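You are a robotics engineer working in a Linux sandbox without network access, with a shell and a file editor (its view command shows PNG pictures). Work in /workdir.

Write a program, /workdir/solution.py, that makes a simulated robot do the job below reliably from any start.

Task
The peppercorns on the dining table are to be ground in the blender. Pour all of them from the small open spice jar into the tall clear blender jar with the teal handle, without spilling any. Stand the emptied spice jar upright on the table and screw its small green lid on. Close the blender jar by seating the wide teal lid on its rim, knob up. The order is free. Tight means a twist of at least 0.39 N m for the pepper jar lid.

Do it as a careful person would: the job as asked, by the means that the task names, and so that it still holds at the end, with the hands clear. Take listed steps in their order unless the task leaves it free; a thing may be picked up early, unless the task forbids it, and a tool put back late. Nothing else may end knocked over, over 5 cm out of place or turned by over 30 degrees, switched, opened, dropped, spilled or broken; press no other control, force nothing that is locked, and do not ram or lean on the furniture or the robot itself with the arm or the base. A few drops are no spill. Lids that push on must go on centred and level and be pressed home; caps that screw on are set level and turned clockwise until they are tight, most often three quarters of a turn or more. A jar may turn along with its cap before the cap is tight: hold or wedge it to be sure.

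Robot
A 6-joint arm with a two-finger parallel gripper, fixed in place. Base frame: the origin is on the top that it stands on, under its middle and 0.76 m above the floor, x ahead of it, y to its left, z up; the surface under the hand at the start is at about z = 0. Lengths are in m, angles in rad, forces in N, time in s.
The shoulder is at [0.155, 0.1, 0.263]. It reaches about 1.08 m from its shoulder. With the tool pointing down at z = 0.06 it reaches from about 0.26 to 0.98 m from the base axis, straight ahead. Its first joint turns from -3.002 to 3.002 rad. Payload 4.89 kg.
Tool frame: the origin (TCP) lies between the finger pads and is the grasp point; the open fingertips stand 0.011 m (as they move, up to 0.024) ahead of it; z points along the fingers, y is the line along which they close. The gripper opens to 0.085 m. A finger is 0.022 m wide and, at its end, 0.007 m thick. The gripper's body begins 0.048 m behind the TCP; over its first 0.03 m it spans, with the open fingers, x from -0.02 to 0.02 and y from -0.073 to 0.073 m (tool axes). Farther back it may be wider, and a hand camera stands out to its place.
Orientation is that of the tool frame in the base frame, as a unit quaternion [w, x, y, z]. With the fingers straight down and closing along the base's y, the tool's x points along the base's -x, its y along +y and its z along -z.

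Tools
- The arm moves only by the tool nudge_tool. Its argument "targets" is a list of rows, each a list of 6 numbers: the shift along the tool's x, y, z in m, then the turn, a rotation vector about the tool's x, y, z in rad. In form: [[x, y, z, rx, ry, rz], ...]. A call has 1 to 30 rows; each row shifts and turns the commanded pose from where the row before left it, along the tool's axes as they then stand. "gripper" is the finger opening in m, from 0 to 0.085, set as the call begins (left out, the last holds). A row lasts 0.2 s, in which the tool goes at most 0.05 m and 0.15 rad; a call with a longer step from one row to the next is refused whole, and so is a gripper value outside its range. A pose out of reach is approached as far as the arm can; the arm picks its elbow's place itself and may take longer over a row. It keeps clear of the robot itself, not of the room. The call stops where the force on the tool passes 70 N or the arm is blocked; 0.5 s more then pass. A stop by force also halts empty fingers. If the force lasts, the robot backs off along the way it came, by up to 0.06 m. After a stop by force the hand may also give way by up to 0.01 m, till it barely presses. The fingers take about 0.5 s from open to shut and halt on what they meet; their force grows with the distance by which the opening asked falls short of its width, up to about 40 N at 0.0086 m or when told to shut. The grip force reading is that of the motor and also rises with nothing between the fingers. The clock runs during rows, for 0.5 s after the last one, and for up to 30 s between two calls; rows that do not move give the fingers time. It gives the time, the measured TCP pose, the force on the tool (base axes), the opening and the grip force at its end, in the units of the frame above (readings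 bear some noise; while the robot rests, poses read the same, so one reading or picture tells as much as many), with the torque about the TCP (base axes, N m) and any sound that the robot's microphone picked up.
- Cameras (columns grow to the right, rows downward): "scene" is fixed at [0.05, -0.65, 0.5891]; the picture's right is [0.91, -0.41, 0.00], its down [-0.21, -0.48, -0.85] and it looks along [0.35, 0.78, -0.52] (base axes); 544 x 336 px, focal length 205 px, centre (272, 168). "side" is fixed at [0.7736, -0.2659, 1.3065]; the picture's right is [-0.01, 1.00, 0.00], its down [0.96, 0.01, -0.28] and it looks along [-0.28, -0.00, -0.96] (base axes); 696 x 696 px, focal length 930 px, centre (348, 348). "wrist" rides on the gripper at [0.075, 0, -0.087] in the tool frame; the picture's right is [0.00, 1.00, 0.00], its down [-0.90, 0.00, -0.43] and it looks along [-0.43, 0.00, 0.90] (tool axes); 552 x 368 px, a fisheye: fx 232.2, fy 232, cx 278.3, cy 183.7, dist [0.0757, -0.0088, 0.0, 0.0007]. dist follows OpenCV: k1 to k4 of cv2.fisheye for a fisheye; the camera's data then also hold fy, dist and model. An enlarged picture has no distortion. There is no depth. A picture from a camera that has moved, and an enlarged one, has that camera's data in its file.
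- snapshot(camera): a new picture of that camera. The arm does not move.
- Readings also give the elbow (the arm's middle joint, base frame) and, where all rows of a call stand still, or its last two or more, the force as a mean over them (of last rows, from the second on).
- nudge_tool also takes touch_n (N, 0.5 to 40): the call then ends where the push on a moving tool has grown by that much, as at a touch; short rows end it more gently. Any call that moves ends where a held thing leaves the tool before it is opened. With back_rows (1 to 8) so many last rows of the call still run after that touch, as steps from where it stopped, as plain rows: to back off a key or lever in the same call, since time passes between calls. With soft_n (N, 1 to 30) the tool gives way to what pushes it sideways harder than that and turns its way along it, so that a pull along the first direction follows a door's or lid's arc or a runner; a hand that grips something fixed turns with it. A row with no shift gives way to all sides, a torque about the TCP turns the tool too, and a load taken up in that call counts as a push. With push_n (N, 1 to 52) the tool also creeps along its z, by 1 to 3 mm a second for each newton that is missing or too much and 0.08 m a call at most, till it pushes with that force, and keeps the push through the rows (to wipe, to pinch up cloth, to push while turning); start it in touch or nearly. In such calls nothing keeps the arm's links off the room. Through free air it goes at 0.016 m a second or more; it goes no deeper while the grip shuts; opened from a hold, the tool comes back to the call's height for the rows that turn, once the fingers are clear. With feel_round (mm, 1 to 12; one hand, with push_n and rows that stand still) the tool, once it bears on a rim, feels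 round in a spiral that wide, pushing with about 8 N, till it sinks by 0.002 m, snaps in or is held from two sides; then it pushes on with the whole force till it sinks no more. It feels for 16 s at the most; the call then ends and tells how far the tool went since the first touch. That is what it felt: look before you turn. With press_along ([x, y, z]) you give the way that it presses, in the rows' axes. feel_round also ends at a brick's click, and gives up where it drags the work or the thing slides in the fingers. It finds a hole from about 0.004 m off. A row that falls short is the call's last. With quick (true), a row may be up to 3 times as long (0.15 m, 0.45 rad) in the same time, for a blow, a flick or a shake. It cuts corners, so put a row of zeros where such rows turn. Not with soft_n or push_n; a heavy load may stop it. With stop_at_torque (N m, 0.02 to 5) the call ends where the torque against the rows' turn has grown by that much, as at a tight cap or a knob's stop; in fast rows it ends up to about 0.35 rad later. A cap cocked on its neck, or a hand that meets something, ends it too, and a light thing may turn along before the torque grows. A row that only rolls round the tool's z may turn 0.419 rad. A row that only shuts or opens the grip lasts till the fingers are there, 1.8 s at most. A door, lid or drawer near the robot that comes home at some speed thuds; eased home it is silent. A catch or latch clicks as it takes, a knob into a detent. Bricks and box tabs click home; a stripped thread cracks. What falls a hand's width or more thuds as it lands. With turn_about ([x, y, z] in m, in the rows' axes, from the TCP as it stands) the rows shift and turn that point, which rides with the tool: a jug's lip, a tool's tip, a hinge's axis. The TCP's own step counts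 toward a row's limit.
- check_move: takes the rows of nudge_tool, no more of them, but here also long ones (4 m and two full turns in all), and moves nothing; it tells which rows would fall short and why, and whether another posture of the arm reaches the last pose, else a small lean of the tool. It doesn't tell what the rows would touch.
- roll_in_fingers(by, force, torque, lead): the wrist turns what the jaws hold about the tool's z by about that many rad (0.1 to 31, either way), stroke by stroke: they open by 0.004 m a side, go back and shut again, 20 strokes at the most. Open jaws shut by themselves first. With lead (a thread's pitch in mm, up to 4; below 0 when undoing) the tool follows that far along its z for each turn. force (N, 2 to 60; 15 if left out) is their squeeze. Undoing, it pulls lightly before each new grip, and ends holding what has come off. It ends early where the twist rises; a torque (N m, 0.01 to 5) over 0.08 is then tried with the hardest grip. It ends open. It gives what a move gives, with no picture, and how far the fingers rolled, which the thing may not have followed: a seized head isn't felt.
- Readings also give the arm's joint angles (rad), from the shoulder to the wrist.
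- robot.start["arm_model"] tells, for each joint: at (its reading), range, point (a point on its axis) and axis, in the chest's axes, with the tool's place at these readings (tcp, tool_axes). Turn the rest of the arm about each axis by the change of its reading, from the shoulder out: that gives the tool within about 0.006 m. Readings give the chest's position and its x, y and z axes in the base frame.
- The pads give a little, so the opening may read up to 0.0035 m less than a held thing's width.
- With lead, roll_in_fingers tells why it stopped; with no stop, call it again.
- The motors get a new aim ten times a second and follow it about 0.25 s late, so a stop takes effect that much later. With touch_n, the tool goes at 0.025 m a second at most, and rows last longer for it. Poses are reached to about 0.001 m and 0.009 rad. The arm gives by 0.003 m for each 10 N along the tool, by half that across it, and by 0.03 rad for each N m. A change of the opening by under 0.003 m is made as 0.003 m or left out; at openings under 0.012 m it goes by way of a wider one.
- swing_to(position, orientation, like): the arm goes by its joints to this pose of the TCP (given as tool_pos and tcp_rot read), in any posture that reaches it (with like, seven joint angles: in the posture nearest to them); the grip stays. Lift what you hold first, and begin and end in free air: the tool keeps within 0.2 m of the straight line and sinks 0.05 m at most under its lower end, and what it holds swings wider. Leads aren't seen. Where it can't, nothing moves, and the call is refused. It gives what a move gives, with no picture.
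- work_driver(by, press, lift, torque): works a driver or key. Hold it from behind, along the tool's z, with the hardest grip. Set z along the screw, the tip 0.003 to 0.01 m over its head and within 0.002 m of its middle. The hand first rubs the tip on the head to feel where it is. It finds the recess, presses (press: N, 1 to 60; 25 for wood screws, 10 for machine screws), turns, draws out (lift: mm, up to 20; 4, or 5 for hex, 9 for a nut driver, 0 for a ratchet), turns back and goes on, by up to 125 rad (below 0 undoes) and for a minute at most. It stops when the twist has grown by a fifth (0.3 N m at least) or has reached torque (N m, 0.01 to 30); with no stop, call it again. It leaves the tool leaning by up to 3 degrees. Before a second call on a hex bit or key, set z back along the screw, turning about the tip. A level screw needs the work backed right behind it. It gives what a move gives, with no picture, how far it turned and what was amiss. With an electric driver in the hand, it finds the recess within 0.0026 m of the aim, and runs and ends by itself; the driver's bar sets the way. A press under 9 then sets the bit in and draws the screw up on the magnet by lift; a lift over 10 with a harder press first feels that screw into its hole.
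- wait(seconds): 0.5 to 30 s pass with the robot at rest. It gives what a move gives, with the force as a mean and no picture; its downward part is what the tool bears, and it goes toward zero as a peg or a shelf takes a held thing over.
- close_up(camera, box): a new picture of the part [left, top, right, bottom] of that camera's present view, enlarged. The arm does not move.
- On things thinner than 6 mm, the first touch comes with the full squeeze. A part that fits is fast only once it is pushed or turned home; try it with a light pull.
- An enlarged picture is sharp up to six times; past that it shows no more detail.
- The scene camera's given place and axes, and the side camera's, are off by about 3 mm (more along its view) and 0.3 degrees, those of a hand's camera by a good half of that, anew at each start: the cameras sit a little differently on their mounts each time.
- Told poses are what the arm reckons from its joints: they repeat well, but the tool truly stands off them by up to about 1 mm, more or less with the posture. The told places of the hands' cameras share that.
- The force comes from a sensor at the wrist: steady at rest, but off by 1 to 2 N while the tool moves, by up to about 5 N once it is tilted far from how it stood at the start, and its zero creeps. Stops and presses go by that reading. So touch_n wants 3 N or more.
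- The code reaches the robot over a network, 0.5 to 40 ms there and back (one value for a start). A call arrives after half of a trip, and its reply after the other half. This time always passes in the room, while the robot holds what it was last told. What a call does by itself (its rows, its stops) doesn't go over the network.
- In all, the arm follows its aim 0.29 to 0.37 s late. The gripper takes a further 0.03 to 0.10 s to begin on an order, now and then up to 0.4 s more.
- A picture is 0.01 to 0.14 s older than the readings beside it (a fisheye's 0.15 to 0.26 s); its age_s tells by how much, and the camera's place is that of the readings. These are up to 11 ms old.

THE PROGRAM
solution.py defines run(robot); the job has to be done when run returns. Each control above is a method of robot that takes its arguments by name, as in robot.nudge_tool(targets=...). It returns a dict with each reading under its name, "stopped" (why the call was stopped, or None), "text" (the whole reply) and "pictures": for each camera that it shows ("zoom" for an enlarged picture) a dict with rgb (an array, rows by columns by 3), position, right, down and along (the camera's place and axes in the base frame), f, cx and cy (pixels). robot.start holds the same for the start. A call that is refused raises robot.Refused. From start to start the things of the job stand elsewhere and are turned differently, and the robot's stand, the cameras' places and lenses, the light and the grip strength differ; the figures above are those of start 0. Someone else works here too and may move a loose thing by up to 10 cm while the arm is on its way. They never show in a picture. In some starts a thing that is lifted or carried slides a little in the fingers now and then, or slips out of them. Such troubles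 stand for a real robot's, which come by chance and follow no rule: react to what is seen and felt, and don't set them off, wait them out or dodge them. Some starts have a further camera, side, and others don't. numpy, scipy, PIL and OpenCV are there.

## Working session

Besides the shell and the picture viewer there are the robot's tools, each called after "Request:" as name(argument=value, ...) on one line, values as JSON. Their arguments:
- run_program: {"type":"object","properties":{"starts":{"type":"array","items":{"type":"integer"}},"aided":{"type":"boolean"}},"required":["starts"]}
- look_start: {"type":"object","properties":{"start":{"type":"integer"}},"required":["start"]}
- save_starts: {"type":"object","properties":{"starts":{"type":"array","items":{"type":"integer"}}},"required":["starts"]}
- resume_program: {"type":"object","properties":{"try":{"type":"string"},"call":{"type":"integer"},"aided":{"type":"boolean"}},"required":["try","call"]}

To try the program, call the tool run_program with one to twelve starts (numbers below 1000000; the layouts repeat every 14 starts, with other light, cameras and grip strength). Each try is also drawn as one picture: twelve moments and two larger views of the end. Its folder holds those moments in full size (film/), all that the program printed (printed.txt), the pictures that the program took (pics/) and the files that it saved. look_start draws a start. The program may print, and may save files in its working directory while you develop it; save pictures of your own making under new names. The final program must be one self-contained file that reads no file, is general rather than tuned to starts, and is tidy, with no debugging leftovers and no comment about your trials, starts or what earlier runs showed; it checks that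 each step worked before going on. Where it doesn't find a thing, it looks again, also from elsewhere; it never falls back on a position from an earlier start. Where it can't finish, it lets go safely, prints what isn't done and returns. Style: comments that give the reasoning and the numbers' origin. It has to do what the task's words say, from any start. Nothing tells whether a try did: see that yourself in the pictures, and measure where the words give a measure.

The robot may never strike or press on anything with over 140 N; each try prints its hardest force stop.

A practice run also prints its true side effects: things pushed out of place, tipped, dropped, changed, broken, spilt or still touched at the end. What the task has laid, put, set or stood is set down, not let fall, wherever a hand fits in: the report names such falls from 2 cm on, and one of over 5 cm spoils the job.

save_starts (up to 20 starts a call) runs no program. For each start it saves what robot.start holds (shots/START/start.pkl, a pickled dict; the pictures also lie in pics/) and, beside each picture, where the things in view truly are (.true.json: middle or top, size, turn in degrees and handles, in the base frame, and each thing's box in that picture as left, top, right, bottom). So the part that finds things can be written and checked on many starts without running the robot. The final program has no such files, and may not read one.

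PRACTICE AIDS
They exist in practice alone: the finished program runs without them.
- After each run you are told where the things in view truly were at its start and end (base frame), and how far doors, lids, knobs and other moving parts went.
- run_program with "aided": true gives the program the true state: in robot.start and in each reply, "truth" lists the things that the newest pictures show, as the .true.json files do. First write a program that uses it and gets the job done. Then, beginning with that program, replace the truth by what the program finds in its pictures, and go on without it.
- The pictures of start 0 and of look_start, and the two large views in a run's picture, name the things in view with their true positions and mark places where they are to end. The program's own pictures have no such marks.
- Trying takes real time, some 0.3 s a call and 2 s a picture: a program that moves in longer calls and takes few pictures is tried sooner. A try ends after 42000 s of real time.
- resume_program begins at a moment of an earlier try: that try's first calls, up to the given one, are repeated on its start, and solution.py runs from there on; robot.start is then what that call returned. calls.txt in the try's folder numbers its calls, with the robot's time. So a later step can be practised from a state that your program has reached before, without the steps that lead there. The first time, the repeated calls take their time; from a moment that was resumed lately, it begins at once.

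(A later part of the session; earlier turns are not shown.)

```bash
cd /workdir && ls && wc -l src/*.py && cat src/0_head.py src/a_geometry.py src/b_vision.py
```

```text
dev
mk.sh
pics
runs
shots
solution.py
src
start0
tmp
   45 src/0_head.py
  120 src/a_geometry.py
  176 src/b_vision.py
   96 src/c_arm.py
   82 src/d_room.py
  105 src/e_table.py
  173 src/f_hand.py
  248 src/g_job.py
 1045 total
"""Pours the peppercorns into the blender, screws the spice jar shut and puts the blender's lid on.

Things are found by colour and measured by fitting their round outlines in enlarged pictures. Moves
are chosen among candidates by the room that a model of the arm has. Each step looks again before
it touches anything and checks its result; after a mishap the table is surveyed anew.
"""
import contextlib
import itertools
from collections import namedtuple

import cv2
import numpy as np
from scipy import ndimage
from scipy.spatial.transform import Rotation, Slerp

UP = np.array([0.0, 0.0, 1.0])



# ---------------------------------------------------------------- the things

# Sizes in m, as measured in enlarged pictures. `outline` lists the circles (radius, height) that
# bound the coloured part: the ring on the glass jar's neck, the blender's foot, a lid's disc.
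Shape = namedtuple("Shape", "name colour outline hollow radius height")
JAR = Shape("spice jar", "green", ((0.03135, 0.0822),), True, 0.034, 0.098)
CAP = Shape("green lid", "green", ((0.0315, 0.001), (0.0313, 0.0137)), False, 0.0315, 0.015)
BLENDER = Shape("blender jar", "teal", ((0.0553, 0.0), (0.0555, 0.027)), False, 0.065, 0.19)
CLOSED_JAR = Shape("closed spice jar", "green", ((0.03135, 0.0822), (0.0313, 0.101)), False, 0.034, 0.102)
LID = Shape("teal lid", "teal", ((0.0717, 0.008), (0.0719, 0.016)), False, 0.072, 0.043)

# The middle line of the blender's handle: (distance from the jar's axis, height).
HANDLE_BOW = np.array([(0.075, 0.17), (0.095, 0.168), (0.108, 0.155), (0.11, 0.13),
                       (0.108, 0.105), (0.105, 0.08), (0.092, 0.064), (0.072, 0.06)])
NECK_RADIUS = 0.027  # inside the spice jar's mouth
CAP_SINK = 0.009  # how far the green lid slips over the neck before its thread takes
PLUG_DEPTH = 0.008  # how far the teal lid's plug goes into the blender

# The pads close on the thing's axis at `height`, `ahead` of the TCP. The jar is held above its
# middle, on the straight wall; a lid with the fingertips 3 mm or more clear of what is under them.
Grasp = namedtuple("Grasp", "height ahead opening width")
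GRASPS = {
    JAR: Grasp(0.0565, 0.003, 0.085, 0.068),
    CAP: Grasp(0.009, 0.012, 0.079, 0.062),
    LID: Grasp(0.036, 0.012, 0.06, 0.035),
}


class Trouble(Exception):
    """A step did not go as planned; the message says what was seen or felt."""


# ---------------------------------------------------------------- poses

Pose = namedtuple("Pose", "p R")  # of the TCP; with a leading axis, a whole path


def turn(vector):
    return Rotation.from_rotvec(vector).as_matrix()


def heading(azimuth):
    return np.array([np.cos(azimuth), np.sin(azimuth), 0.0])


def at_height(point, z):
    return np.array([point[0], point[1], z])


def apart(a, b):
    """Distance in plan."""
    return float(np.hypot(a[0] - b[0], a[1] - b[1]))


def pointing(azimuth, dip=np.pi / 2):
    """Tool axes with the fingers `dip` below level, closing level, and the camera on top."""
    z = np.cos(dip) * heading(azimuth) - np.sin(dip) * UP
    x = np.sin(dip) * heading(azimuth) + np.cos(dip) * UP
    return np.column_stack([x, np.cross(z, x), z])


def moved(pose, shift):
    return Pose(pose.p + shift, pose.R)


def line(*poses):
    """The straight path through poses, in steps of 15 mm or 0.08 rad at most."""
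    ps, Rs = [poses[0].p[None]], [poses[0].R[None]]
    for a, b in zip(poses, poses[1:]):
        rotation = Rotation.from_matrix(b.R @ a.R.T).as_rotvec()
        steps = int(max(np.linalg.norm(b.p - a.p) / 0.015, np.linalg.norm(rotation) / 0.08)) + 1
        t = np.arange(1, steps + 1)[:, None] / steps
        ps.append(a.p + t * (b.p - a.p))
        Rs.append(turn(t * rotation) @ a.R)
    return Pose(np.concatenate(ps), np.concatenate(Rs))


def pose_at(path, index):
    return Pose(path.p[index], path.R[index])


# ---------------------------------------------------------------- the arm

class Kinematics:
    """Closed-form model of the arm, in the elbow-up posture in which it starts.

    Joints 2, 3 and 4 have parallel axes, so the arm is a planar chain that stands a fixed
    distance to the left of joint 1. The lengths come from robot.start["arm_model"].
    """

    def __init__(self, start):
        model = start["arm_model"]
        real = [0, 1, 3, 4, 5, 6]  # the model's third entry is a dummy
        points = np.array(model["point"])[real] + start["chest position"]
        axes = np.array(model["axis"])[real]
        self.base, left = points[0], axes[1]
        self.left_of = (points - self.base) @ left
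        flat = points - np.outer(self.left_of, left)
        self.upper, self.fore = np.linalg.norm(np.diff(flat[1:4], axis=0), axis=1)
        self.link = (points[4] - points[5]) @ axes[4]
        wrist = points[4] - self.link * axes[4]
        self.hand = np.linalg.norm(np.array(model["tcp"]) + start["chest position"] - wrist)
        self.limits = np.array(model["range"])[real] + [0.08, -0.08]
        self.limits[2, 0] = 0.3  # a straight elbow and a wrist in line with it are singular
        self.limits[4] = 0.45, np.pi - 0.45

    @staticmethod
    def _frame(q1):
        zero = np.zeros_like(q1)
        return np.stack([np.cos(q1), np.sin(q1), zero], -1), np.stack([-np.sin(q1), np.cos(q1), zero], -1)

    def joints(self, pose):
        """Joint angles for a pose or a path; NaN where it is out of reach or range."""
        x, z = pose.R[..., 0], pose.R[..., 2]
        wrist = pose.p - self.hand * z - self.base
        with np.errstate(invalid="ignore"):
            q1 = np.arctan2(wrist[..., 1], wrist[..., 0])
            q1 = q1 - np.arcsin(self.left_of[4] / np.hypot(wrist[..., 0], wrist[..., 1]))
            ahead, left = self._frame(q1)
            q5 = np.arccos(np.sum(z * left, -1))
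            lean = np.arctan2(-z[..., 2], np.sum(z * ahead, -1))
            link = np.sin(lean)[..., None] * ahead + np.cos(lean)[..., None] * UP
            u, h = np.sum((wrist - self.link * link) * ahead, -1), (wrist - self.link * link)[..., 2]
            q3 = np.arccos((u * u + h * h - self.upper ** 2 - self.fore ** 2) / (2 * self.upper * self.fore))
            q2 = np.arctan2(u, h) - np.arctan2(self.fore * np.sin(q3), self.upper + self.fore * np.cos(q3))
            middle = self.limits[3].mean()
            q4 = (q2 + q3 + np.pi / 2 - lean - middle + np.pi) % (2 * np.pi) + middle - np.pi
            q6 = np.arctan2(np.sum(x * np.cross(link, z), -1), -np.sum(x * link, -1))
            q = np.stack([q1, q2, q3, q4, q5, q6], -1)
            good = np.all((q >= self.limits[:, 0]) & (q <= self.limits[:, 1]), -1)
        return np.where(good[..., None], q, np.nan)

    def corners(self, q):
        """Where the arm bends, from the shoulder to the wrist."""
        ahead, left = self._frame(q[..., 0])

        def along(angle):
            return np.sin(angle)[..., None] * ahead + np.cos(angle)[..., None] * UP

        shoulder = self.base + self.left_of[1] * left
        upper_end = shoulder + self.upper * along(q[..., 1])
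        elbow = upper_end + (self.left_of[2] - self.left_of[1]) * left
        fore_end = elbow + self.fore * along(q[..., 1] + q[..., 2])
        bend = fore_end + (self.left_of[4] - self.left_of[2]) * left
        wrist = bend + self.link * along(q[..., 1] + q[..., 2] - q[..., 3] + np.pi / 2)
        return shoulder, upper_end, elbow, fore_end, bend, wrist


# ---------------------------------------------------------------- pictures

class Picture:
    """A picture with its camera: a pinhole, or OpenCV's fisheye for the wrist's full view."""

    def __init__(self, data):
        self.rgb = np.asarray(data["rgb"], np.float32)
        self.position = np.asarray(data["position"], float)
        self.axes = np.array([data["right"], data["down"], data["along"]], float)
        self.focal = np.array([data["f"], data.get("fy", data["f"])], float)
        self.middle = np.array([data["cx"], data["cy"]], float)
        self.dist = np.asarray(data["dist"], float) if data.get("model") == "fisheye" else None
        self.size = np.array(self.rgb.shape[1::-1])

    def project(self, points):
        """Pixel coordinates, measured from the picture's corner."""
        d = (points - self.position) @ self.axes.T
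        if self.dist is None:
            return self.middle + self.focal * d[..., :2] / np.maximum(d[..., 2:], 1e-3)
        off = np.maximum(np.linalg.norm(d[..., :2], axis=-1, keepdims=True), 1e-9)
        angle = np.arctan2(off, d[..., 2:])
        bent = angle * (1 + sum(k * angle ** (2 * i + 2) for i, k in enumerate(self.dist)))
        return self.middle + self.focal * bent * d[..., :2] / off

    def shows(self, pixels, margin=1):
        return np.all((pixels >= margin) & (pixels <= self.size - margin), -1)

    @staticmethod
    def sample(image, pixels):
        return ndimage.map_coordinates(image, [pixels[..., 1] - 0.5, pixels[..., 0] - 0.5], order=1, mode="nearest")

    def tint(self, colour):
        """How green, teal or brown each pixel is: 0 on grey, and 0.15 or more on the colour.

        Ratios of the channels leave out the shading; the 30 added keeps the black fingers grey.
        """
        r, g, b = cv2.split(cv2.GaussianBlur(self.rgb, (0, 0), 0.7))
        if colour == "green":
            return (g - np.maximum(b, (r + b) / 2)) / (g + (r + b) / 2 + 30) * 1.5
        if colour == "teal":
            return np.minimum((g - r) / (g + r + 30), 1.5 * (b - r) / (b + r + 30))
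        return (r - g) / (r + g + 30)


def circle(radius, z, count=90):
    angle = np.arange(count) * 2 * np.pi / count
    return np.column_stack([radius * np.cos(angle), radius * np.sin(angle), np.full(count, z)])


CELL = 0.003  # about one pixel of a camera that shows the whole table


def table_grid(z=0.0):
    """A grid over the part of the table that the arm can work on."""
    x, y = np.meshgrid(np.arange(-0.1, 0.9, CELL), np.arange(-0.8, 0.5, CELL), indexing="ij")
    return np.stack([x, y, np.full_like(x, z)], -1)


def plan_view(picture, image, z=0.0):
    """An image of the picture's size, laid out on the grid at height z; NaN where it shows nothing."""
    pixels = picture.project(table_grid(z))
    return np.where(picture.shows(pixels), picture.sample(image, pixels), np.nan).astype(np.float32)


def round_about(plan, radius):
    """For each point of the grid, the values at 24 points on a circle round it."""
    return np.array([np.roll(plan, -np.rint(step / CELL).astype(int), (0, 1)) for step in circle(radius, 0, 24)[:, :2]])


def likeness(picture, shape):
    """For each point of the grid: the part of the shape's outline, stood there, where its colour ends."""
    tint = np.maximum(picture.tint(shape.colour), -0.05)  # grey against wood is not to count
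    score = 0.0
    for radius, z in shape.outline:
        plan = plan_view(picture, tint, z)
        outside = round_about(plan, radius + 0.007)
        if shape.hollow:  # the ring is thinner than a pixel, so it shows only a third of its colour
            step = (round_about(plan, radius) - np.maximum(outside, round_about(plan, radius - 0.01))) / 0.08
        else:
            step = (round_about(plan, radius - 0.005) - outside) / 0.2
        score = np.fmax(score, np.minimum(step, 1))
    return score.mean(0)


def likely_places(pictures, shape):
    """The places on the table where the pictures, taken together, look like the shape; the best first."""
    score = sum(ndimage.maximum_filter(likeness(picture, shape) ** 2, 3) for picture in pictures)
    score = ndimage.gaussian_filter(score, 1)
    peaks = (score == ndimage.maximum_filter(score, 21)) & (score > 0.1)
    return table_grid()[peaks][np.argsort(-score[peaks])]


Fit = namedtuple("Fit", "point R share")


def edges_near(picture, tint, pixels, normals, span):
    """How far outside each pixel, within `span`, the colour ends; and whether it does."""
    offsets = np.arange(-span - 3, span + 3.1, 0.5)
    values = picture.sample(tint, pixels[:, None] + offsets[:, None] * normals[:, None])
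    fall = -ndimage.gaussian_filter1d(values, 2, axis=1, order=1, mode="nearest")
    steepest = 6 + np.argmax(fall[:, 6:-6] * (1 - 0.7 * (offsets[6:-6] / span) ** 2), axis=1)
    window = steepest[:, None] + np.arange(-6, 7)
    weight = np.maximum(np.take_along_axis(fall, window, 1), 0)
    distance = (weight ** 2 * offsets[window]).sum(1) / np.maximum((weight ** 2).sum(1), 1e-12)
    return distance, (weight.sum(1) > 0.08) & picture.shows(pixels, 3)


def fit_outline(picture, shape, point, R=np.eye(3), shifts=np.eye(3), tilts=()):
    """Fits the outline of a round thing's coloured part to the edges in a picture.

    `point` is the middle of the thing's foot, known to about 15 mm, and R its axes. The fit may move it
    along `shifts` and turn it round `tilts`. Its share is the part of the outline that lies on an edge.
    Fingers and handles add false edges, so it is tried from several sides, each with a short reach.
    """
    tint = picture.tint(shape.colour)
    rings = np.vstack([circle(r, z) for r, z in shape.outline])
    pivot = rings.mean(0)
    model, shifts = rings - pivot, np.array(shifts)
    scale = picture.focal[0] / np.linalg.norm(point + R @ pivot - picture.position)  # pixels a metre
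    likely_step = np.array([0.003] * len(shifts) + [0.03] * len(tilts))

    def refined(centre, R):
        for reach in (0.007, 0.005, 0.003, 0, 0):
            points = centre + model @ R.T
            hull = cv2.convexHull(picture.project(points).astype(np.float32), returnPoints=False)[:, 0]
            points = points[hull]
            pixels = picture.project(points)
            along = picture.project(points + 1e-3 * np.cross(UP, model[hull]) @ R.T) - pixels
            normals = along[:, ::-1] * [1, -1] / np.maximum(np.linalg.norm(along, axis=1, keepdims=True), 1e-9)
            normals *= np.sign(np.sum(normals * (pixels - pixels.mean(0)), axis=1, keepdims=True))
            span = max(reach * scale, 4)
            error, seen = edges_near(picture, tint, pixels, normals, span)
            motions = [*shifts, *(np.cross(axis, points - centre) for axis in tilts)]
            J = np.column_stack([np.sum((picture.project(points + 1e-4 * m) - pixels) * normals, 1) / 1e-4 for m in motions])
            change = np.zeros(len(motions))
            for width in np.geomspace(span, span / 5, 5):  # least squares that heeds outliers less and less
                weighted = J.T * seen / (1 + ((error - J @ change) / width) ** 2) ** 2
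                change = np.linalg.solve(weighted @ J + np.diag((width / likely_step) ** 2), weighted @ error)
            centre = centre + change[:len(shifts)] @ shifts
            if len(tilts):
                R = turn(change[len(shifts):] @ np.array(tilts)) @ R
        share = np.mean(seen & (np.abs(error - J @ change) < max(1.2, 0.0007 * scale)))
        return Fit(centre - R @ pivot, R, float(share))

    starts = np.vstack([np.zeros(3), circle(0.009, 0, 8) @ picture.axes @ shifts.T @ shifts])
    return max((refined(point + R @ pivot + start, R) for start in starts), key=lambda fit: fit.share)


def handle_azimuth(pictures, foot):
    """Which way the blender's handle stands out: where its bow is teal and the air beside it is not."""
    azimuths = np.arange(120) * np.pi / 60
    score = 0.0
    out = np.array([heading(a) for a in azimuths])[:, None]
    bow = foot + HANDLE_BOW[:, :1] * out + HANDLE_BOW[:, 1:] * UP
    for picture in pictures:
        tint = np.clip(picture.tint("teal"), 0, 0.3)
        pixels = picture.project(bow)
        along = np.gradient(pixels, axis=1)
        across = along[..., ::-1] * [1, -1] / np.maximum(np.linalg.norm(along, axis=-1, keepdims=True), 1e-9)
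        across *= 0.02 * picture.focal[0] / np.linalg.norm(bow - picture.position, axis=-1, keepdims=True)
        on, left, right = (picture.sample(tint, pixels + k * across) for k in (0, 1, -1))
        score += np.mean((2 * on - left - right) * picture.shows(pixels), 1)
    return azimuths[np.argmax(score)] if score.max() > 0.25 else None  # a bow in plain view gives 0.3 to 0.6


def peppercorns_in(picture, foot):
    """Whether a picture from above shows peppercorns on the jar's floor: pale spots 4 to 5 mm wide."""
    x, y = np.meshgrid(*[np.arange(-0.04, 0.04, 0.0005)] * 2)
    pixels = picture.project(foot + np.stack([x, y, np.full_like(x, 0.007)], -1))
    light = np.log(picture.sample(picture.rgb[..., 1], pixels) + 10)
    spots = ndimage.gaussian_filter(light, 2) - ndimage.grey_opening(ndimage.gaussian_filter(light, 2), size=15)
    round_spots = np.min([ndimage.gaussian_filter(light, 2) - np.roll(ndimage.gaussian_filter(light, 2), np.rint(step).astype(int), (0, 1))
                          for step in circle(6, 0, 8)[:, :2]], 0)
    return float(round_spots[np.hypot(x, y) < 0.029].max()), float(spots[np.hypot(x, y) < 0.029].max())
```

```bash
cd /workdir && cat src/c_arm.py src/d_room.py src/e_table.py
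```

```text
# ---------------------------------------------------------------- the robot

ROW_TIME = 0.2
GIVE = 0.0003  # m for each N along the tool, from the robot's description


class Arm:
    """The robot's controls, in terms of poses in the base frame."""

    def __init__(self, robot):
        self.robot, self.reading = robot, robot.start
        self.first_pose = self.pose
        self.cameras = {name: Picture(data) for name, data in robot.start["pictures"].items()}
        self.settled = True

    @property
    def pose(self):
        w, x, y, z = self.reading["tcp_rot"]
        return Pose(np.array(self.reading["tool_pos"]), Rotation.from_quat([x, y, z, w]).as_matrix())

    @property
    def opening(self):
        return self.reading["gripper_width"]

    @property
    def force(self):
        return np.array(self.reading["wrist_force"])

    @property
    def torque(self):
        return np.array(self.reading["ft_torque"])

    def nudge(self, rows, **options):
        """Runs rows, 30 to a call. Returns whether the touch or the twist that was asked for came."""
        for first in range(0, len(rows), 30):
            self.reading = self.robot.nudge_tool(targets=np.asarray(rows[first:first + 30], float).tolist(), **options)
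            self.settled = False
            stopped = self.reading["stopped"]
            if stopped and "asked" in stopped:
                return True
            if stopped:
                raise Trouble(f"the arm stopped: {stopped}")
        return False

    def follow(self, path, speed=0.22, spin=0.7, **options):
        """Goes along a path that begins where the tool is, at up to `speed` m/s and `spin` rad/s."""
        turns = Rotation.from_matrix(path.R)
        times = np.maximum(np.linalg.norm(np.diff(path.p, axis=0), axis=1) / speed,
                           (turns[:-1].inv() * turns[1:]).magnitude() / spin)
        times = np.concatenate([[0], np.cumsum(times + 1e-6)])
        at = np.linspace(0, times[-1], int(times[-1] / ROW_TIME) + 2)
        p, R = np.column_stack([np.interp(at, times, axis) for axis in path.p.T]), Slerp(times, turns)(at)
        rows = np.hstack([R[:-1].inv().apply(np.diff(p, axis=0)), (R[:-1].inv() * R[1:]).as_rotvec()])
        touched = self.nudge(rows, **options)
        if not touched and np.linalg.norm(self.pose.p - path.p[-1]) > 0.012:
            raise Trouble("the arm fell short of its aim")
        return touched

    def go(self, *poses, **options):
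        return self.follow(line(self.pose, *poses), **options)

    def lower(self, depth, speed=0.015):
        """Goes straight down until a light touch; 4 N is just over what the moving sensor can tell."""
        return self.go(moved(self.pose, -depth * UP), speed=speed, touch_n=4)

    def grip(self, opening):
        self.nudge(np.zeros((3, 6)), gripper=opening)

    def wait(self, seconds=0.5):
        self.reading = self.robot.wait(seconds=seconds)
        self.settled = True

    def settle(self):
        """The arm follows 0.37 s late and the fisheye's picture is 0.26 s old: more than a call's last 0.5 s."""
        if not self.settled:
            self.wait()

    def snapshot(self, camera):
        self.settle()
        return Picture(self.robot.snapshot(camera=camera)["pictures"][camera])

    def close_up(self, camera, points, margin):
        """An enlarged picture of the points and `margin` m round them; None if they are out of view."""
        self.settle()
        lens = self.cameras[camera]
        if camera == "wrist":  # it rides on the tool, so its first picture serves for any pose
            points = self.first_pose.p + (points - self.pose.p) @ self.pose.R @ self.first_pose.R.T
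        pixels = lens.project(points)
        if lens.shows(pixels).mean() < 0.8:
            return None
        middle = (pixels.min(0) + pixels.max(0)) / 2
        half = np.ptp(pixels, axis=0).max() / 2 + margin * lens.focal[0] / np.linalg.norm(points.mean(0) - lens.position)
        box = np.clip([middle - half - 2, middle + half + 2], 0, lens.size).astype(int)
        return Picture(self.robot.close_up(camera=camera, box=box.ravel().tolist())["pictures"]["zoom"])


# ---------------------------------------------------------------- room to move

Held = namedtuple("Held", "shape foot dip")  # its foot in the tool frame; the tool's dip when it is upright

# The robot's mounting plate (two corners) and the post on it (x, y, radius, top), as the scene camera shows them.
PLATE = np.array([(-0.12, -0.21, 0.07), (0.152, 0.135, 0.1)])
POST = (-0.085, -0.167, 0.035, 2.0)
AMPLE, ENOUGH = 0.025, 0.006  # gaps in m: one that is worth no detour, and one just over the errors of measuring


def axis_in_tool(dip):
    """The upright, in the axes of a tool that points `dip` below level."""
    return np.array([np.cos(dip), 0.0, -np.sin(dip)])


def hand_balls(opening, held):
    """Balls (x, y, z, radius) that cover the hand and its load, in the tool frame.

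    The fingers, knuckles and camera are where the robot's description puts them.
    """
    side, tip = opening / 2, fingertips(opening)
    finger = [(0.005, side + 0.004, tip - 0.006, 0.007), (-0.005, side + 0.004, tip - 0.006, 0.007),
              (0, side + 0.006, tip - 0.022, 0.013), (0, side + 0.012, tip - 0.045, 0.017),
              (0, max(side + 0.012, 0.045), -0.063, 0.021), (0, 0.03, -0.09, 0.028)]
    body = [(0, 0, -0.068, 0.022), (0, 0, -0.11, 0.04), (0, 0, -0.15, 0.045), (0, 0, -0.19, 0.045),
            (0.082, 0, -0.1, 0.03), (0.045, 0, -0.12, 0.025), (-0.048, 0, -0.105, 0.022)]
    balls = [np.array(finger), np.array(finger) * [1, -1, 1, 1], np.array(body)]
    if held:
        upright = pointing(0, held.dip)
        for z in np.arange(0.009, held.shape.height, 0.04):
            rim = held.foot + circle(held.shape.radius - 0.008, z, 20) @ upright
            balls.append(np.column_stack([rim, np.full(len(rim), 0.009)]))
    return np.vstack(balls)


def fingertips(opening):
    """How far the fingertips stand ahead of the TCP; they swing forward as they close."""
    return np.interp(opening, [0.033, 0.045, 0.062, 0.085], [0.023, 0.0217, 0.018, 0.011])


def arm_balls(corners):
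    """Centres and radii of balls along the arm, from the shoulder's housing to the wrist."""
    shoulder, upper_end, elbow, fore_end, bend, wrist = corners
    centres = [shoulder + t * (upper_end - shoulder) for t in (0, 0.2, 0.4, 0.6, 0.8, 1)]
    centres += [elbow + t * (fore_end - elbow) for t in (0, 0.2, 0.4, 0.6, 0.8, 1)]
    centres += [bend, (bend + wrist) / 2, wrist]
    return np.stack(centres, -2), np.array([0.087, 0.075] + [0.065] * 5 + [0.05] * 4 + [0.06] * 4)


def gap(kinematics, path, balls, columns):
    """The smallest gap along a path to the table, the robot and upright columns (x, y, radius, top).

    It is -1 where the arm cannot follow: out of reach, or past the end of a joint.
    """
    q = kinematics.joints(path)
    if np.isnan(q).any() or np.abs(np.diff(q, axis=0)).max(initial=0) > 0.5:
        return -1.0
    arm, arm_radii = arm_balls(kinematics.corners(q))
    hand = path.p[:, None] + balls[:, :3] @ np.swapaxes(path.R, 1, 2)
    centres, radii = np.concatenate([arm, hand], 1), np.concatenate([arm_radii, balls[:, 3]])
    x, y, z = (centres[..., i, None] for i in range(3))
    beside = np.maximum(np.hypot(x - columns[:, 0], y - columns[:, 1]) - columns[:, 2], 0)
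    to_columns = np.hypot(beside, np.maximum(z - columns[:, 3], 0)).min(-1) - radii
    to_table = centres[..., 2] - radii + AMPLE - 0.005  # its height is known exactly, so 5 mm is ample
    to_plate = np.linalg.norm(hand - np.clip(hand, *PLATE), axis=-1) - balls[:, 3]
    to_upper_arm = np.linalg.norm(hand[:, :, None] - arm[:, None, :6], axis=-1) - arm_radii[:6] - balls[:, 3:]
    return float(min(to_columns.min(), to_table.min(), to_plate.min(), to_upper_arm.min()))


def routes(start, goal):
    """Paths from pose to pose, the short ones first. They keep a load upright if both poses do."""
    yield line(start, goal)
    half_turn = turn(Rotation.from_matrix(goal.R @ start.R.T).as_rotvec() / 2)
    for bulge, other_way, height in itertools.product((0, 0.15), (0, np.pi), (0, 0.17, 0.28, 0.4)):
        height = max(height, start.p[2], goal.p[2])
        middle = at_height((start.p + goal.p) / 2, 0)
        middle += bulge * middle / np.linalg.norm(middle)  # round the robot's own body
        yield line(start, Pose(at_height(start.p, height), start.R),
                   Pose(at_height(middle, height), turn(other_way * UP) @ half_turn @ start.R),
                   Pose(at_height(goal.p, height), goal.R), goal)


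# ---------------------------------------------------------------- what stands where

def outline_points(shape, foot, R=np.eye(3)):
    return foot + np.vstack([circle(r, z, 16) for r, z in shape.outline]) @ R.T


class Table:
    """Where the things were last seen. Its methods look with the cameras and never move the arm."""

    def __init__(self, arm):
        self.arm = arm
        self.cameras = [name for name in ("wrist", "scene", "side") if name in arm.cameras]  # most exact first
        self.places = {}  # the middle of each standing thing's foot
        self.handle = None  # its azimuth, once seen
        self.clutter = np.zeros((0, 4))
        self.wood = np.zeros(table_grid().shape[:2], bool)

    def snapshots(self):
        return [self.arm.snapshot(camera) for camera in self.cameras]

    def measure(self, shape, guess, camera="wrist"):
        """The foot of the thing if it stands upright within 15 mm of the guess, else None.

        The outline's size gives its distance, and so a height that tells it from a look-alike.
        """
        picture = self.arm.close_up(camera, outline_points(shape, guess), 0.018)
        if picture is None:
            return None
        fit = fit_outline(picture, shape, guess)
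        slack = 0.006 + 0.02 * np.linalg.norm(guess - picture.position)  # the camera's mount, and 2% of size
        return fit.point if fit.share > 0.55 and abs(fit.point[2] - guess[2]) < slack else None

    def confirm(self, shape, guess):
        for camera in self.cameras:
            foot = self.measure(shape, guess, camera)
            if foot is not None:
                self.places[shape] = at_height(foot, guess[2])
                return True
        return False

    def locate(self, shape, pictures=None):
        """Whether the thing is in sight: at its last place, or else wherever on the table it has gone."""
        if shape in self.places and self.confirm(shape, self.places[shape]):
            return True
        pictures = pictures or self.snapshots()
        others = [foot for other, foot in self.places.items() if other != shape]
        guesses = [guess for guess in likely_places(pictures, shape) if all(apart(guess, foot) > 0.04 for foot in others)]
        found = any(self.confirm(shape, guess) for guess in guesses[:4])
        if found and shape == BLENDER:
            self.handle = handle_azimuth(pictures, self.places[shape])
        return found

    def survey(self, shapes):
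        """Locates the things and maps the rest of the table. Returns those that are not in sight."""
        pictures = self.snapshots()
        missing = [shape for shape in shapes if not self.locate(shape, pictures)]
        if self.handle is None and BLENDER in self.places:
            self.handle = handle_azimuth(pictures, self.places[BLENDER])

        # What one camera cannot see behind a tall thing or for glare, another shows as wood.
        grid = table_grid()
        wood = np.any([plan_view(picture, picture.tint("brown")) > 0.08 for picture in pictures], 0)
        for shape, foot in self.places.items():
            wood |= np.linalg.norm(grid[..., :2] - foot[:2], axis=-1) < shape.radius + 0.015
        islands = ndimage.binary_opening(ndimage.binary_fill_holes(wood | self.wood) & ~wood, iterations=3)
        self.wood = (wood | self.wood) & ~islands
        teal = np.any([plan_view(picture, picture.tint("teal")) > 0.15 for picture in pictures], 0)
        outlines = cv2.findContours(islands.astype(np.uint8), cv2.RETR_EXTERNAL, cv2.CHAIN_APPROX_NONE)[0]
        clutter = []
        for outline in outlines:
            cells = outline[::4, 0, 1], outline[::4, 0, 0]
            top = 0.09 if teal[cells].mean() > 0.3 else 0.028  # a teal mug; or a plate or a spoon
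            clutter += [(x, y, 0.004, top) for x, y, _ in grid[cells]]
        self.clutter = np.array(clutter).reshape(-1, 4)
        return missing

    def columns(self, but=()):
        """Everything on the table, as upright columns (x, y, radius, top)."""
        columns = [POST]
        for shape, foot in self.places.items():
            if shape not in but:
                columns.append((*foot[:2], shape.radius, foot[2] + shape.height))
            if shape == BLENDER and self.handle is None:
                columns.append((*foot[:2], 0.122, 0.18))
            elif shape == BLENDER:
                columns += [(*(foot + out * heading(self.handle))[:2], 0.014, 0.18) for out in (0.085, 0.108)]
        return np.vstack([columns, self.clutter])

    def free_spots(self, shape, near):
        """Bare places for a thing, close to `near` and with room for the hand round them; the best first."""
        grid = table_grid()
        room = ndimage.distance_transform_edt(self.wood) * CELL
        for other, foot in self.places.items():
            berth = 0.15 if other == BLENDER else other.radius  # its handle, and the camera's swing at its height
            room = np.minimum(room, np.linalg.norm(grid[..., :2] - foot[:2], axis=-1) - berth)
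        room -= shape.radius
        score = np.minimum(room, 0.045) - 0.6 * np.linalg.norm(grid[..., :2] - near[:2], axis=-1)
        score[room < 0.008] = -np.inf
        spots = []
        while len(spots) < 4 and np.isfinite(score.max()):
            spots.append(grid[np.unravel_index(np.argmax(score), score.shape)])
            score[np.linalg.norm(grid - spots[-1], axis=-1) < 0.035] = -np.inf
        return spots
```

```bash
cd /workdir && cat src/f_hand.py src/g_job.py
```

```text
# ---------------------------------------------------------------- moving, taking and setting down

AZIMUTHS = np.arange(24) * np.pi / 12
DOWN = np.pi / 2

# Poses (x, y, z, azimuth) from which the wrist camera overlooks the arm's half of the table.
LOOKOUTS = [(0.38, -0.22, 0.48, 2.3), (0.5, -0.42, 0.4, 2.3), (0.5, 0.1, 0.42, -2.6), (0.62, -0.2, 0.4, 3.1)]

Option = namedtuple("Option", "path choice penalty")


class Hand:
    """Moves the tool clear of everything on the table, and takes, carries and sets down things."""

    def __init__(self, robot):
        self.arm = Arm(robot)
        self.table = Table(self.arm)
        self.kinematics = Kinematics(robot.start)
        self.held = None

    def gap(self, path, but=(), opening=None, held=None):
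        balls = hand_balls(opening or self.arm.opening, held or self.held)
        return gap(self.kinematics, path, balls, self.table.columns(but))

    def route(self, goal):
        """The shortest path to a pose that has as much room as its ends; None if no path has enough."""
        ends = min(self.gap(line(pose)) for pose in (self.arm.pose, goal))
        best, best_gap = None, min(ENOUGH, self.gap(line(self.arm.pose)) - 0.001)
        for path in routes(self.arm.pose, goal):
            room = self.gap(path)
            if room > max(best_gap, -0.5):
                best, best_gap = path, room
                if room > min(AMPLE, ends - 0.002):
                    break
        return best

    def travel(self, path):
        """An open jar is carried at 0.15 m/s, so that its contents stay at rest."""
        self.arm.follow(path, speed=0.15 if self.held else 0.22)

    def start_on(self, options, purpose, but=(), opening=None):
        """Goes to the start of the option that has most room for the least travel, and returns its choice."""
        q = self.kinematics.joints(self.arm.pose)
        ranked = []
        for option in options:
            room = self.gap(option.path, but, opening)
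            if room > ENOUGH:
                travel = np.nansum(np.abs(self.kinematics.joints(pose_at(option.path, 0)) - q))
                ranked.append((0.1 * travel + option.penalty - 3 * min(room / AMPLE, 1), option))
        for _, option in sorted(ranked, key=lambda entry: entry[0]):
            path = self.route(pose_at(option.path, 0))
            if path is not None:
                self.travel(path)
                return option.choice
        raise Trouble(f"there is no room to {purpose}")

    def lookouts(self):
        """Goes from lookout to lookout; each turn of a loop over this finds the hand at another."""
        for x, y, z, azimuth in LOOKOUTS:
            path = self.route(Pose(np.array([x, y, z]), pointing(azimuth, self.held.dip if self.held else DOWN)))
            if path is not None:
                self.travel(path)
                yield

    def survey(self, shapes):
        """Locates the things from here, and from elsewhere as long as one is missing."""
        for _ in itertools.chain([None], self.lookouts()):
            shapes = self.table.survey(shapes)
            if not shapes:
                return
        raise Trouble("no camera shows the " + " or the ".join(shape.name for shape in shapes))

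    def has_moved(self, shape):
        """Looks for a thing again; whether it has moved too far for what was planned round it."""
        before, here = self.table.places[shape], self.arm.pose
        if not self.table.locate(shape):
            self.survey([shape])
            path = self.route(here)
            if path is None:
                return True
            self.travel(path)
        return apart(before, self.table.places[shape]) > 0.015

    def reach(self, shape, options, purpose, but=(), opening=None):
        """Like start_on, for options that depend on where a thing is: they are made anew if it has moved."""
        for _ in range(4):
            choice = self.start_on(options(), purpose, but, opening)
            if not self.has_moved(shape):
                return choice
        raise Trouble(f"the {shape.name} does not stay in one place")

    def carrying(self, foot, azimuth, held=None):
        """The tool's pose when the held thing stands upright with its foot there."""
        held = held or self.held
        R = pointing(azimuth, held.dip)
        return Pose(foot - R @ held.foot, R)

    def inspect_load(self):
        """Measures how the thing sits in the fingers, where it can slide, or swing about their line."""
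        (shape, foot, dip), pose = self.held, self.arm.pose
        if abs(self.arm.opening - GRASPS[shape].width) > 0.006:
            raise Trouble(f"the {shape.name} is not in the fingers")
        foot, R = pose.p + pose.R @ foot, pose.R @ pointing(0, dip).T
        picture = self.arm.close_up("wrist", outline_points(shape, foot, R), 0.018)
        fit = picture and fit_outline(picture, shape, foot, R, tilts=[pose.R[:, 1]])
        if not fit or fit.share < 0.45:
            raise Trouble(f"the {shape.name} does not sit in the fingers as it was taken")
        pose = self.arm.pose
        axis = fit.R[:, 2] @ pose.R
        self.held = Held(shape, (fit.point - pose.p) @ pose.R, np.arctan2(-axis[2], axis[0]))

    @staticmethod
    def ideal_hold(shape, dip):
        grasp = GRASPS[shape]
        return Held(shape, [0, 0, grasp.ahead] - grasp.height * axis_in_tool(dip), dip)

    def pick_up(self, shape, dips):
        """Takes a thing with the tool at one of the dips, the first if there is room, and lifts it clear."""
        arm, places, grasp = self.arm, self.table.places, GRASPS[shape]

        def pose(azimuth, dip, back=0.0):
            at = self.carrying(places[shape], azimuth, self.ideal_hold(shape, dip))
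            return moved(at, -back * at.R[:, 2])

        def options():
            return [Option(line(pose(azimuth, dip, 0.08), pose(azimuth, dip)), (azimuth, dip), 0.8 * rank)
                    for azimuth in AZIMUTHS for rank, dip in enumerate(dips)]

        arm.grip(grasp.opening)
        azimuth, dip = self.reach(shape, options, f"take the {shape.name}", but=[shape])
        arm.go(pose(azimuth, dip, 0.055), pose(azimuth, dip), speed=0.08)
        foot = self.table.measure(shape, places[shape])
        if foot is None or apart(foot, places[shape]) > 0.005:
            arm.go(pose(azimuth, dip, 0.08), speed=0.08)
            raise Trouble(f"the {shape.name} is no longer between the fingers")
        arm.grip(0.0)
        if abs(arm.opening - grasp.width) > 0.006:
            raise Trouble(f"the fingers closed to {arm.opening:.3f} m on the {shape.name}")
        self.held = self.ideal_hold(shape, dip)
        del places[shape]

        # Up from the table, after a step aside if the thing lies under the edge of the robot's plate.
        lifted = moved(arm.pose, 0.012 * UP)
        asides = [np.zeros(3)] + [0.05 * heading(azimuth) for azimuth in AZIMUTHS[::2]]
        ways = [(lifted, moved(lifted, aside), moved(lifted, aside + 0.1 * UP)) for aside in asides]
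        arm.go(*max(ways, key=lambda way: min(self.gap(line(*way)), 0.015)), speed=0.1)
        self.inspect_load()

    def let_go(self, shape):
        """Opens the fingers and draws them back the way they came."""
        self.held = None
        self.arm.grip(GRASPS[shape].opening)
        self.arm.go(moved(self.arm.pose, -0.08 * self.arm.pose.R[:, 2]), speed=0.1)

    def set_down(self, near):
        """Stands the held thing on bare table, as close to `near` as there is room."""
        shape = self.held.shape

        def way(spot, azimuth):
            down = self.carrying(spot, azimuth)
            return line(moved(down, 0.05 * UP), down, moved(down, -0.08 * down.R[:, 2]))

        options = [Option(way(spot, azimuth), (spot, azimuth), 0.7 * rank)
                   for rank, spot in enumerate(self.table.free_spots(shape, near)) for azimuth in AZIMUTHS]
        spot, azimuth = self.start_on(options, f"set down the {shape.name}", opening=GRASPS[shape].opening)
        self.inspect_load()
        self.arm.go(self.carrying(spot + 0.012 * UP, azimuth), speed=0.08)
        if not self.arm.lower(0.03):
            raise Trouble(f"the {shape.name} does not meet the table")
        self.table.places[shape] = spot
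        self.let_go(shape)


# ---------------------------------------------------------------- the job

# The jar is taken from the side, which leaves its mouth free; a 30 degree dip keeps the wrist above
# the crockery. Rolled by 2.95 rad while the dip is taken out, its mouth points 148 degrees from up.
JAR_DIP, FULL_ROLL = np.radians(30), 2.95
POUR_HEIGHT = 0.3  # of the TCP: the lip stays 6 to 8 cm over the rim, and the camera clears it when it swings under
RUN_DOWN = 5.0  # rad of the last joint's 6.1; the thread needs about three quarters of a turn
TIGHT = 0.39
PRESS = 52  # N, the most that push_n gives


class Job:
    def __init__(self, robot):
        self.hand = Hand(robot)
        self.arm, self.table, self.places = self.hand.arm, self.hand.table, self.hand.table.places
        self.things = [LID, CAP, JAR, BLENDER]  # the plainest first: a place that is taken is no candidate
        self.taken_from = None
        self.poured = False

    def pick_up(self, shape, dips):
        self.hand.pick_up(shape, dips)
        self.taken_from = self.arm.pose.p

    # ---- the peppercorns

    def pouring(self, azimuth, side):
        """The path that tips the jar over with the lowest point of its lip above the blender's middle."""
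        held = self.hand.held
        axis = axis_in_tool(held.dip)
        rolls = np.linspace(0.01, FULL_ROLL, 45)
        R = np.array([pointing(azimuth, held.dip * max(1 - roll / 2.6, 0)) @ turn([0, 0, side * roll]) for roll in rolls])
        axes = R @ axis
        tipping = axes * [1, 1, 0] / np.linalg.norm(axes[:, :2], axis=1, keepdims=True)
        lip = R @ (held.foot + JAR.height * axis) + NECK_RADIUS * axes[:, 2:] * tipping
        # The stream arcs on by about 35 mm before it lands, so the lip stays half of that short.
        p = self.places[BLENDER] - 0.017 * tipping - lip
        p[:, 2] = POUR_HEIGHT
        return Pose(p, R)

    def pour(self):
        def options():
            return [Option(self.pouring(azimuth, side), (azimuth, side), 0) for azimuth in AZIMUTHS for side in (1, -1)]

        choice = self.hand.reach(BLENDER, options, "pour")
        self.hand.inspect_load()
        path = self.pouring(*choice)
        self.arm.go(pose_at(path, 0), speed=0.08)
        self.arm.follow(path, spin=0.35)  # slowly, for a thin stream
        self.arm.wait(1.5)
        self.poured = True
        self.arm.follow(Pose(path.p[::-1], path.R[::-1]))

    def jar_is_empty(self):
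        """Looks straight down into the standing jar."""
        def options():
            over = self.places[JAR] + 0.17 * UP
            return [Option(line(Pose(over - 0.075 * heading(azimuth), pointing(azimuth))), None, 0) for azimuth in AZIMUTHS]

        self.hand.reach(JAR, options, "look into the spice jar")
        foot = self.places[JAR]
        picture = self.arm.close_up("wrist", foot + circle(JAR.radius, 0), 0.01)
        return peppercorns_in(picture, foot)[0] < 0.4

    def empty_jar(self):
        if self.poured and self.jar_is_empty():
            return
        self.pick_up(JAR, [JAR_DIP])
        self.pour()
        self.hand.set_down(self.taken_from)
        if not self.jar_is_empty():
            raise Trouble("peppercorns are left in the spice jar")

    # ---- the green lid

    def seat_cap(self):
        """Slips the held lid over the neck, which it clears by less than a millimetre.

        Lid and jar are measured by the same camera from the same pose, so the error of its mount
        drops out. What is left is the arm's own; a lid that lands on the rim is lifted and tried again.
        """
        hand, arm = self.hand, self.arm

        def beside(azimuth):  # the camera right over the jar, the lid out of its sight line
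            return hand.carrying(self.places[JAR] + 0.115 * UP - 0.07 * heading(azimuth), azimuth)

        def options():
            rim = self.places[JAR] + JAR.height * UP
            turning = [[hand.carrying(rim, azimuth - angle) for angle in np.linspace(0, RUN_DOWN, 4)] for azimuth in AZIMUTHS]
            return [Option(line(beside(azimuth), *poses), azimuth, 0) for azimuth, poses in zip(AZIMUTHS, turning)]

        for _ in range(4):
            azimuth = hand.reach(JAR, options, "screw on the green lid", but=[JAR])
            hand.inspect_load()
            foot = self.table.measure(JAR, self.places[JAR])
            if foot is None:
                continue
            rim = foot + JAR.height * UP
            arm.go(hand.carrying(rim + 0.017 * UP, azimuth), hand.carrying(rim + 0.004 * UP, azimuth), speed=0.08)
            for _ in range(4):
                touched = arm.go(hand.carrying(rim + 0.002 * UP, azimuth), hand.carrying(rim - (CAP_SINK + 0.006) * UP, azimuth),
                                 speed=0.01, touch_n=4)
                off = arm.pose.p + arm.pose.R @ hand.held.foot - rim
                note("tap", touched, off * 1000, arm.force, arm.torque)
                if touched and off[2] < -CAP_SINK / 2:
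                    return
                arm.go(moved(arm.pose, 0.004 * UP))
            arm.go(moved(arm.pose, 0.02 * UP))
        raise Trouble("the green lid does not go over the neck")

    def run_down(self):
        """Turns the seated lid clockwise; the push keeps the light jar from turning along."""
        foot, down = self.hand.held.foot, -axis_in_tool(self.hand.held.dip)
        self.hand.held = None  # from here on, lifting it would lift the jar
        self.things = [LID, CLOSED_JAR, BLENDER]
        self.places[CLOSED_JAR] = self.places.pop(JAR)
        self.arm.nudge(np.zeros((4, 6)), push_n=18)
        q0 = self.arm.reading["joint angles"][-1]
        stop = self.arm.nudge([[0, 0, 0, *(RUN_DOWN / 30 * down)]] * 30 if abs(down[2]) > 2 else [[0, 0, 0, *(RUN_DOWN / 36 * down)]] * 36,
                              push_n=18, stop_at_torque=0.15, turn_about=foot.tolist())
        note("run down", stop, self.arm.reading["joint angles"][-1] - q0, self.arm.force, self.arm.torque)
        self.hand.let_go(CAP)

    def tighten(self):
        """Turns the lid with the fingertips pressed on its top.

        The one hand has to hold the jar as well, and does so by pressing it on the table, whose
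        friction holds about 0.01 N m for each N. A lid held by its rim would slide up under that push.
        """
        hand, arm = self.hand, self.arm
        opening = 0.04  # the fingertips' outer corners lie 29 mm from the middle, just on the lid

        def over(foot, azimuth, height):
            return Pose(at_height(foot, CLOSED_JAR.height + fingertips(opening) + height), pointing(azimuth))

        def options():
            foot = self.places[CLOSED_JAR]
            return [Option(line(*[over(foot, azimuth + angle, 0.05) for angle in (-np.pi, -np.pi / 2, 0)],
                                *[over(foot, azimuth - angle, 0) for angle in (0, np.pi / 2, np.pi)]), azimuth, 0)
                    for azimuth in AZIMUTHS]

        for _ in range(4):
            # Two looks from opposite sides cancel the error of the camera's mount.
            azimuth = hand.reach(CLOSED_JAR, options, "tighten the green lid", but=[CLOSED_JAR])
            first = self.places[CLOSED_JAR]
            arm.go(over(first, azimuth - np.pi / 2, 0.05), over(first, azimuth, 0.05))
            second = self.table.measure(CLOSED_JAR, first)
            note("looks", first, second)
            if second is None or apart(first, second) > 0.012:
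                continue
            arm.go(over((first + second) / 2, azimuth, 0.008), speed=0.08, gripper=opening)
            if not arm.lower(0.016):
                raise Trouble("the fingertips do not meet the green lid")
            note("touch", arm.pose.p, arm.force, arm.torque)
            arm.nudge(np.zeros((8, 6)), push_n=PRESS)
            q0 = arm.reading["joint angles"][-1]
            note("pressed", arm.pose.p, arm.force, arm.torque)
            tight = arm.nudge([[0, 0, 0, 0, 0, 0.1]] * 30, push_n=PRESS, stop_at_torque=0.47)
            note("tighten", tight, arm.reading["joint angles"][-1] - q0, arm.force, arm.torque, arm.opening)
            clear = moved(arm.pose, 0.06 * UP)
            with contextlib.suppress(Trouble):  # the unloaded fingers spring together, which reads as a lost load
                arm.go(moved(arm.pose, 0.03 * UP), speed=0.08)
            arm.go(clear, gripper=GRASPS[CAP].opening)
            if tight:
                return
        raise Trouble("the green lid does not come tight")

    def close_jar(self):
        if CAP in self.things:
            self.pick_up(CAP, [DOWN])
            self.seat_cap()
            self.run_down()
        self.tighten()

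    # ---- the teal lid

    def lid_ways(self, held):
        """Ways onto the blender, from a pose beside it where the camera sees its foot past the lid."""
        options = []
        for azimuth, side in itertools.product(AZIMUTHS, (1, -1)):
            over = self.hand.carrying(self.places[BLENDER] + (BLENDER.height + 0.035) * UP, azimuth, held)
            options.append(Option(line(moved(over, 0.2 * side * over.R[:, 1]), over), (azimuth, side), 0))
        return options

    def close_blender(self):
        hand, arm = self.hand, self.arm
        # Near the robot only a leaning tool keeps the shoulder off the blender.
        holds = [hand.ideal_hold(LID, np.radians(dip)) for dip in (90, 72, 55)]
        dips = [hold.dip for hold in holds
                if any(hand.gap(way.path, [LID], GRASPS[LID].width, hold) > 2 * ENOUGH for way in self.lid_ways(hold))]
        self.pick_up(LID, dips)
        for _ in range(4):
            azimuth, side = hand.reach(BLENDER, lambda: self.lid_ways(hand.held), "put on the teal lid")
            view = arm.pose
            hand.inspect_load()
            foot = self.table.measure(BLENDER, self.places[BLENDER])
            if foot is None:
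                continue
            rim = foot + BLENDER.height * UP
            arm.go(hand.carrying(rim + 0.035 * UP, azimuth), speed=0.15)
            arm.go(hand.carrying(rim + 0.006 * UP, azimuth), speed=0.08)
            touched = arm.lower(0.03)
            off = arm.pose.p + arm.pose.R @ hand.held.foot - rim
            note("lid", touched, off * 1000, arm.force, arm.torque)
            if touched and abs(off[2] + PLUG_DEPTH) < PLUG_DEPTH / 2:
                break
            arm.go(moved(arm.pose, 0.04 * UP), speed=0.08)
        else:
            raise Trouble("the teal lid does not go into the rim")
        arm.go(moved(arm.pose, -0.003 * UP))
        note("lid pressed", arm.force, arm.torque)
        self.places[LID] = at_height(rim, BLENDER.height - PLUG_DEPTH)
        hand.let_go(LID)

    # ---- mishaps

    def recover(self):
        """Frees the hand, then finds everything anew."""
        hand, arm = self.hand, self.arm
        if hand.held and arm.opening < GRASPS[hand.held.shape].width - 0.01:
            hand.held = None
        if hand.held:
            arm.go(moved(arm.pose, 0.03 * UP), speed=0.08)
            hand.set_down(self.taken_from)
        arm.grip(0.085)
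        arm.go(moved(arm.pose, -0.05 * arm.pose.R[:, 2]), speed=0.1)
        next(hand.lookouts(), None)
        hand.survey(self.things)

    def attempt(self, step):
        for count in range(5):
            try:
                if count:
                    self.recover()
                step()
                return True
            except (Trouble, self.arm.robot.Refused) as trouble:
                print(f"Trouble: {trouble}.")
        return False


def run(robot):
    job = Job(robot)
    if job.attempt(lambda: job.hand.survey(job.things)) and job.attempt(job.empty_jar):
        job.attempt(job.close_jar)
        job.attempt(job.close_blender)
    next(job.hand.lookouts(), None)
```

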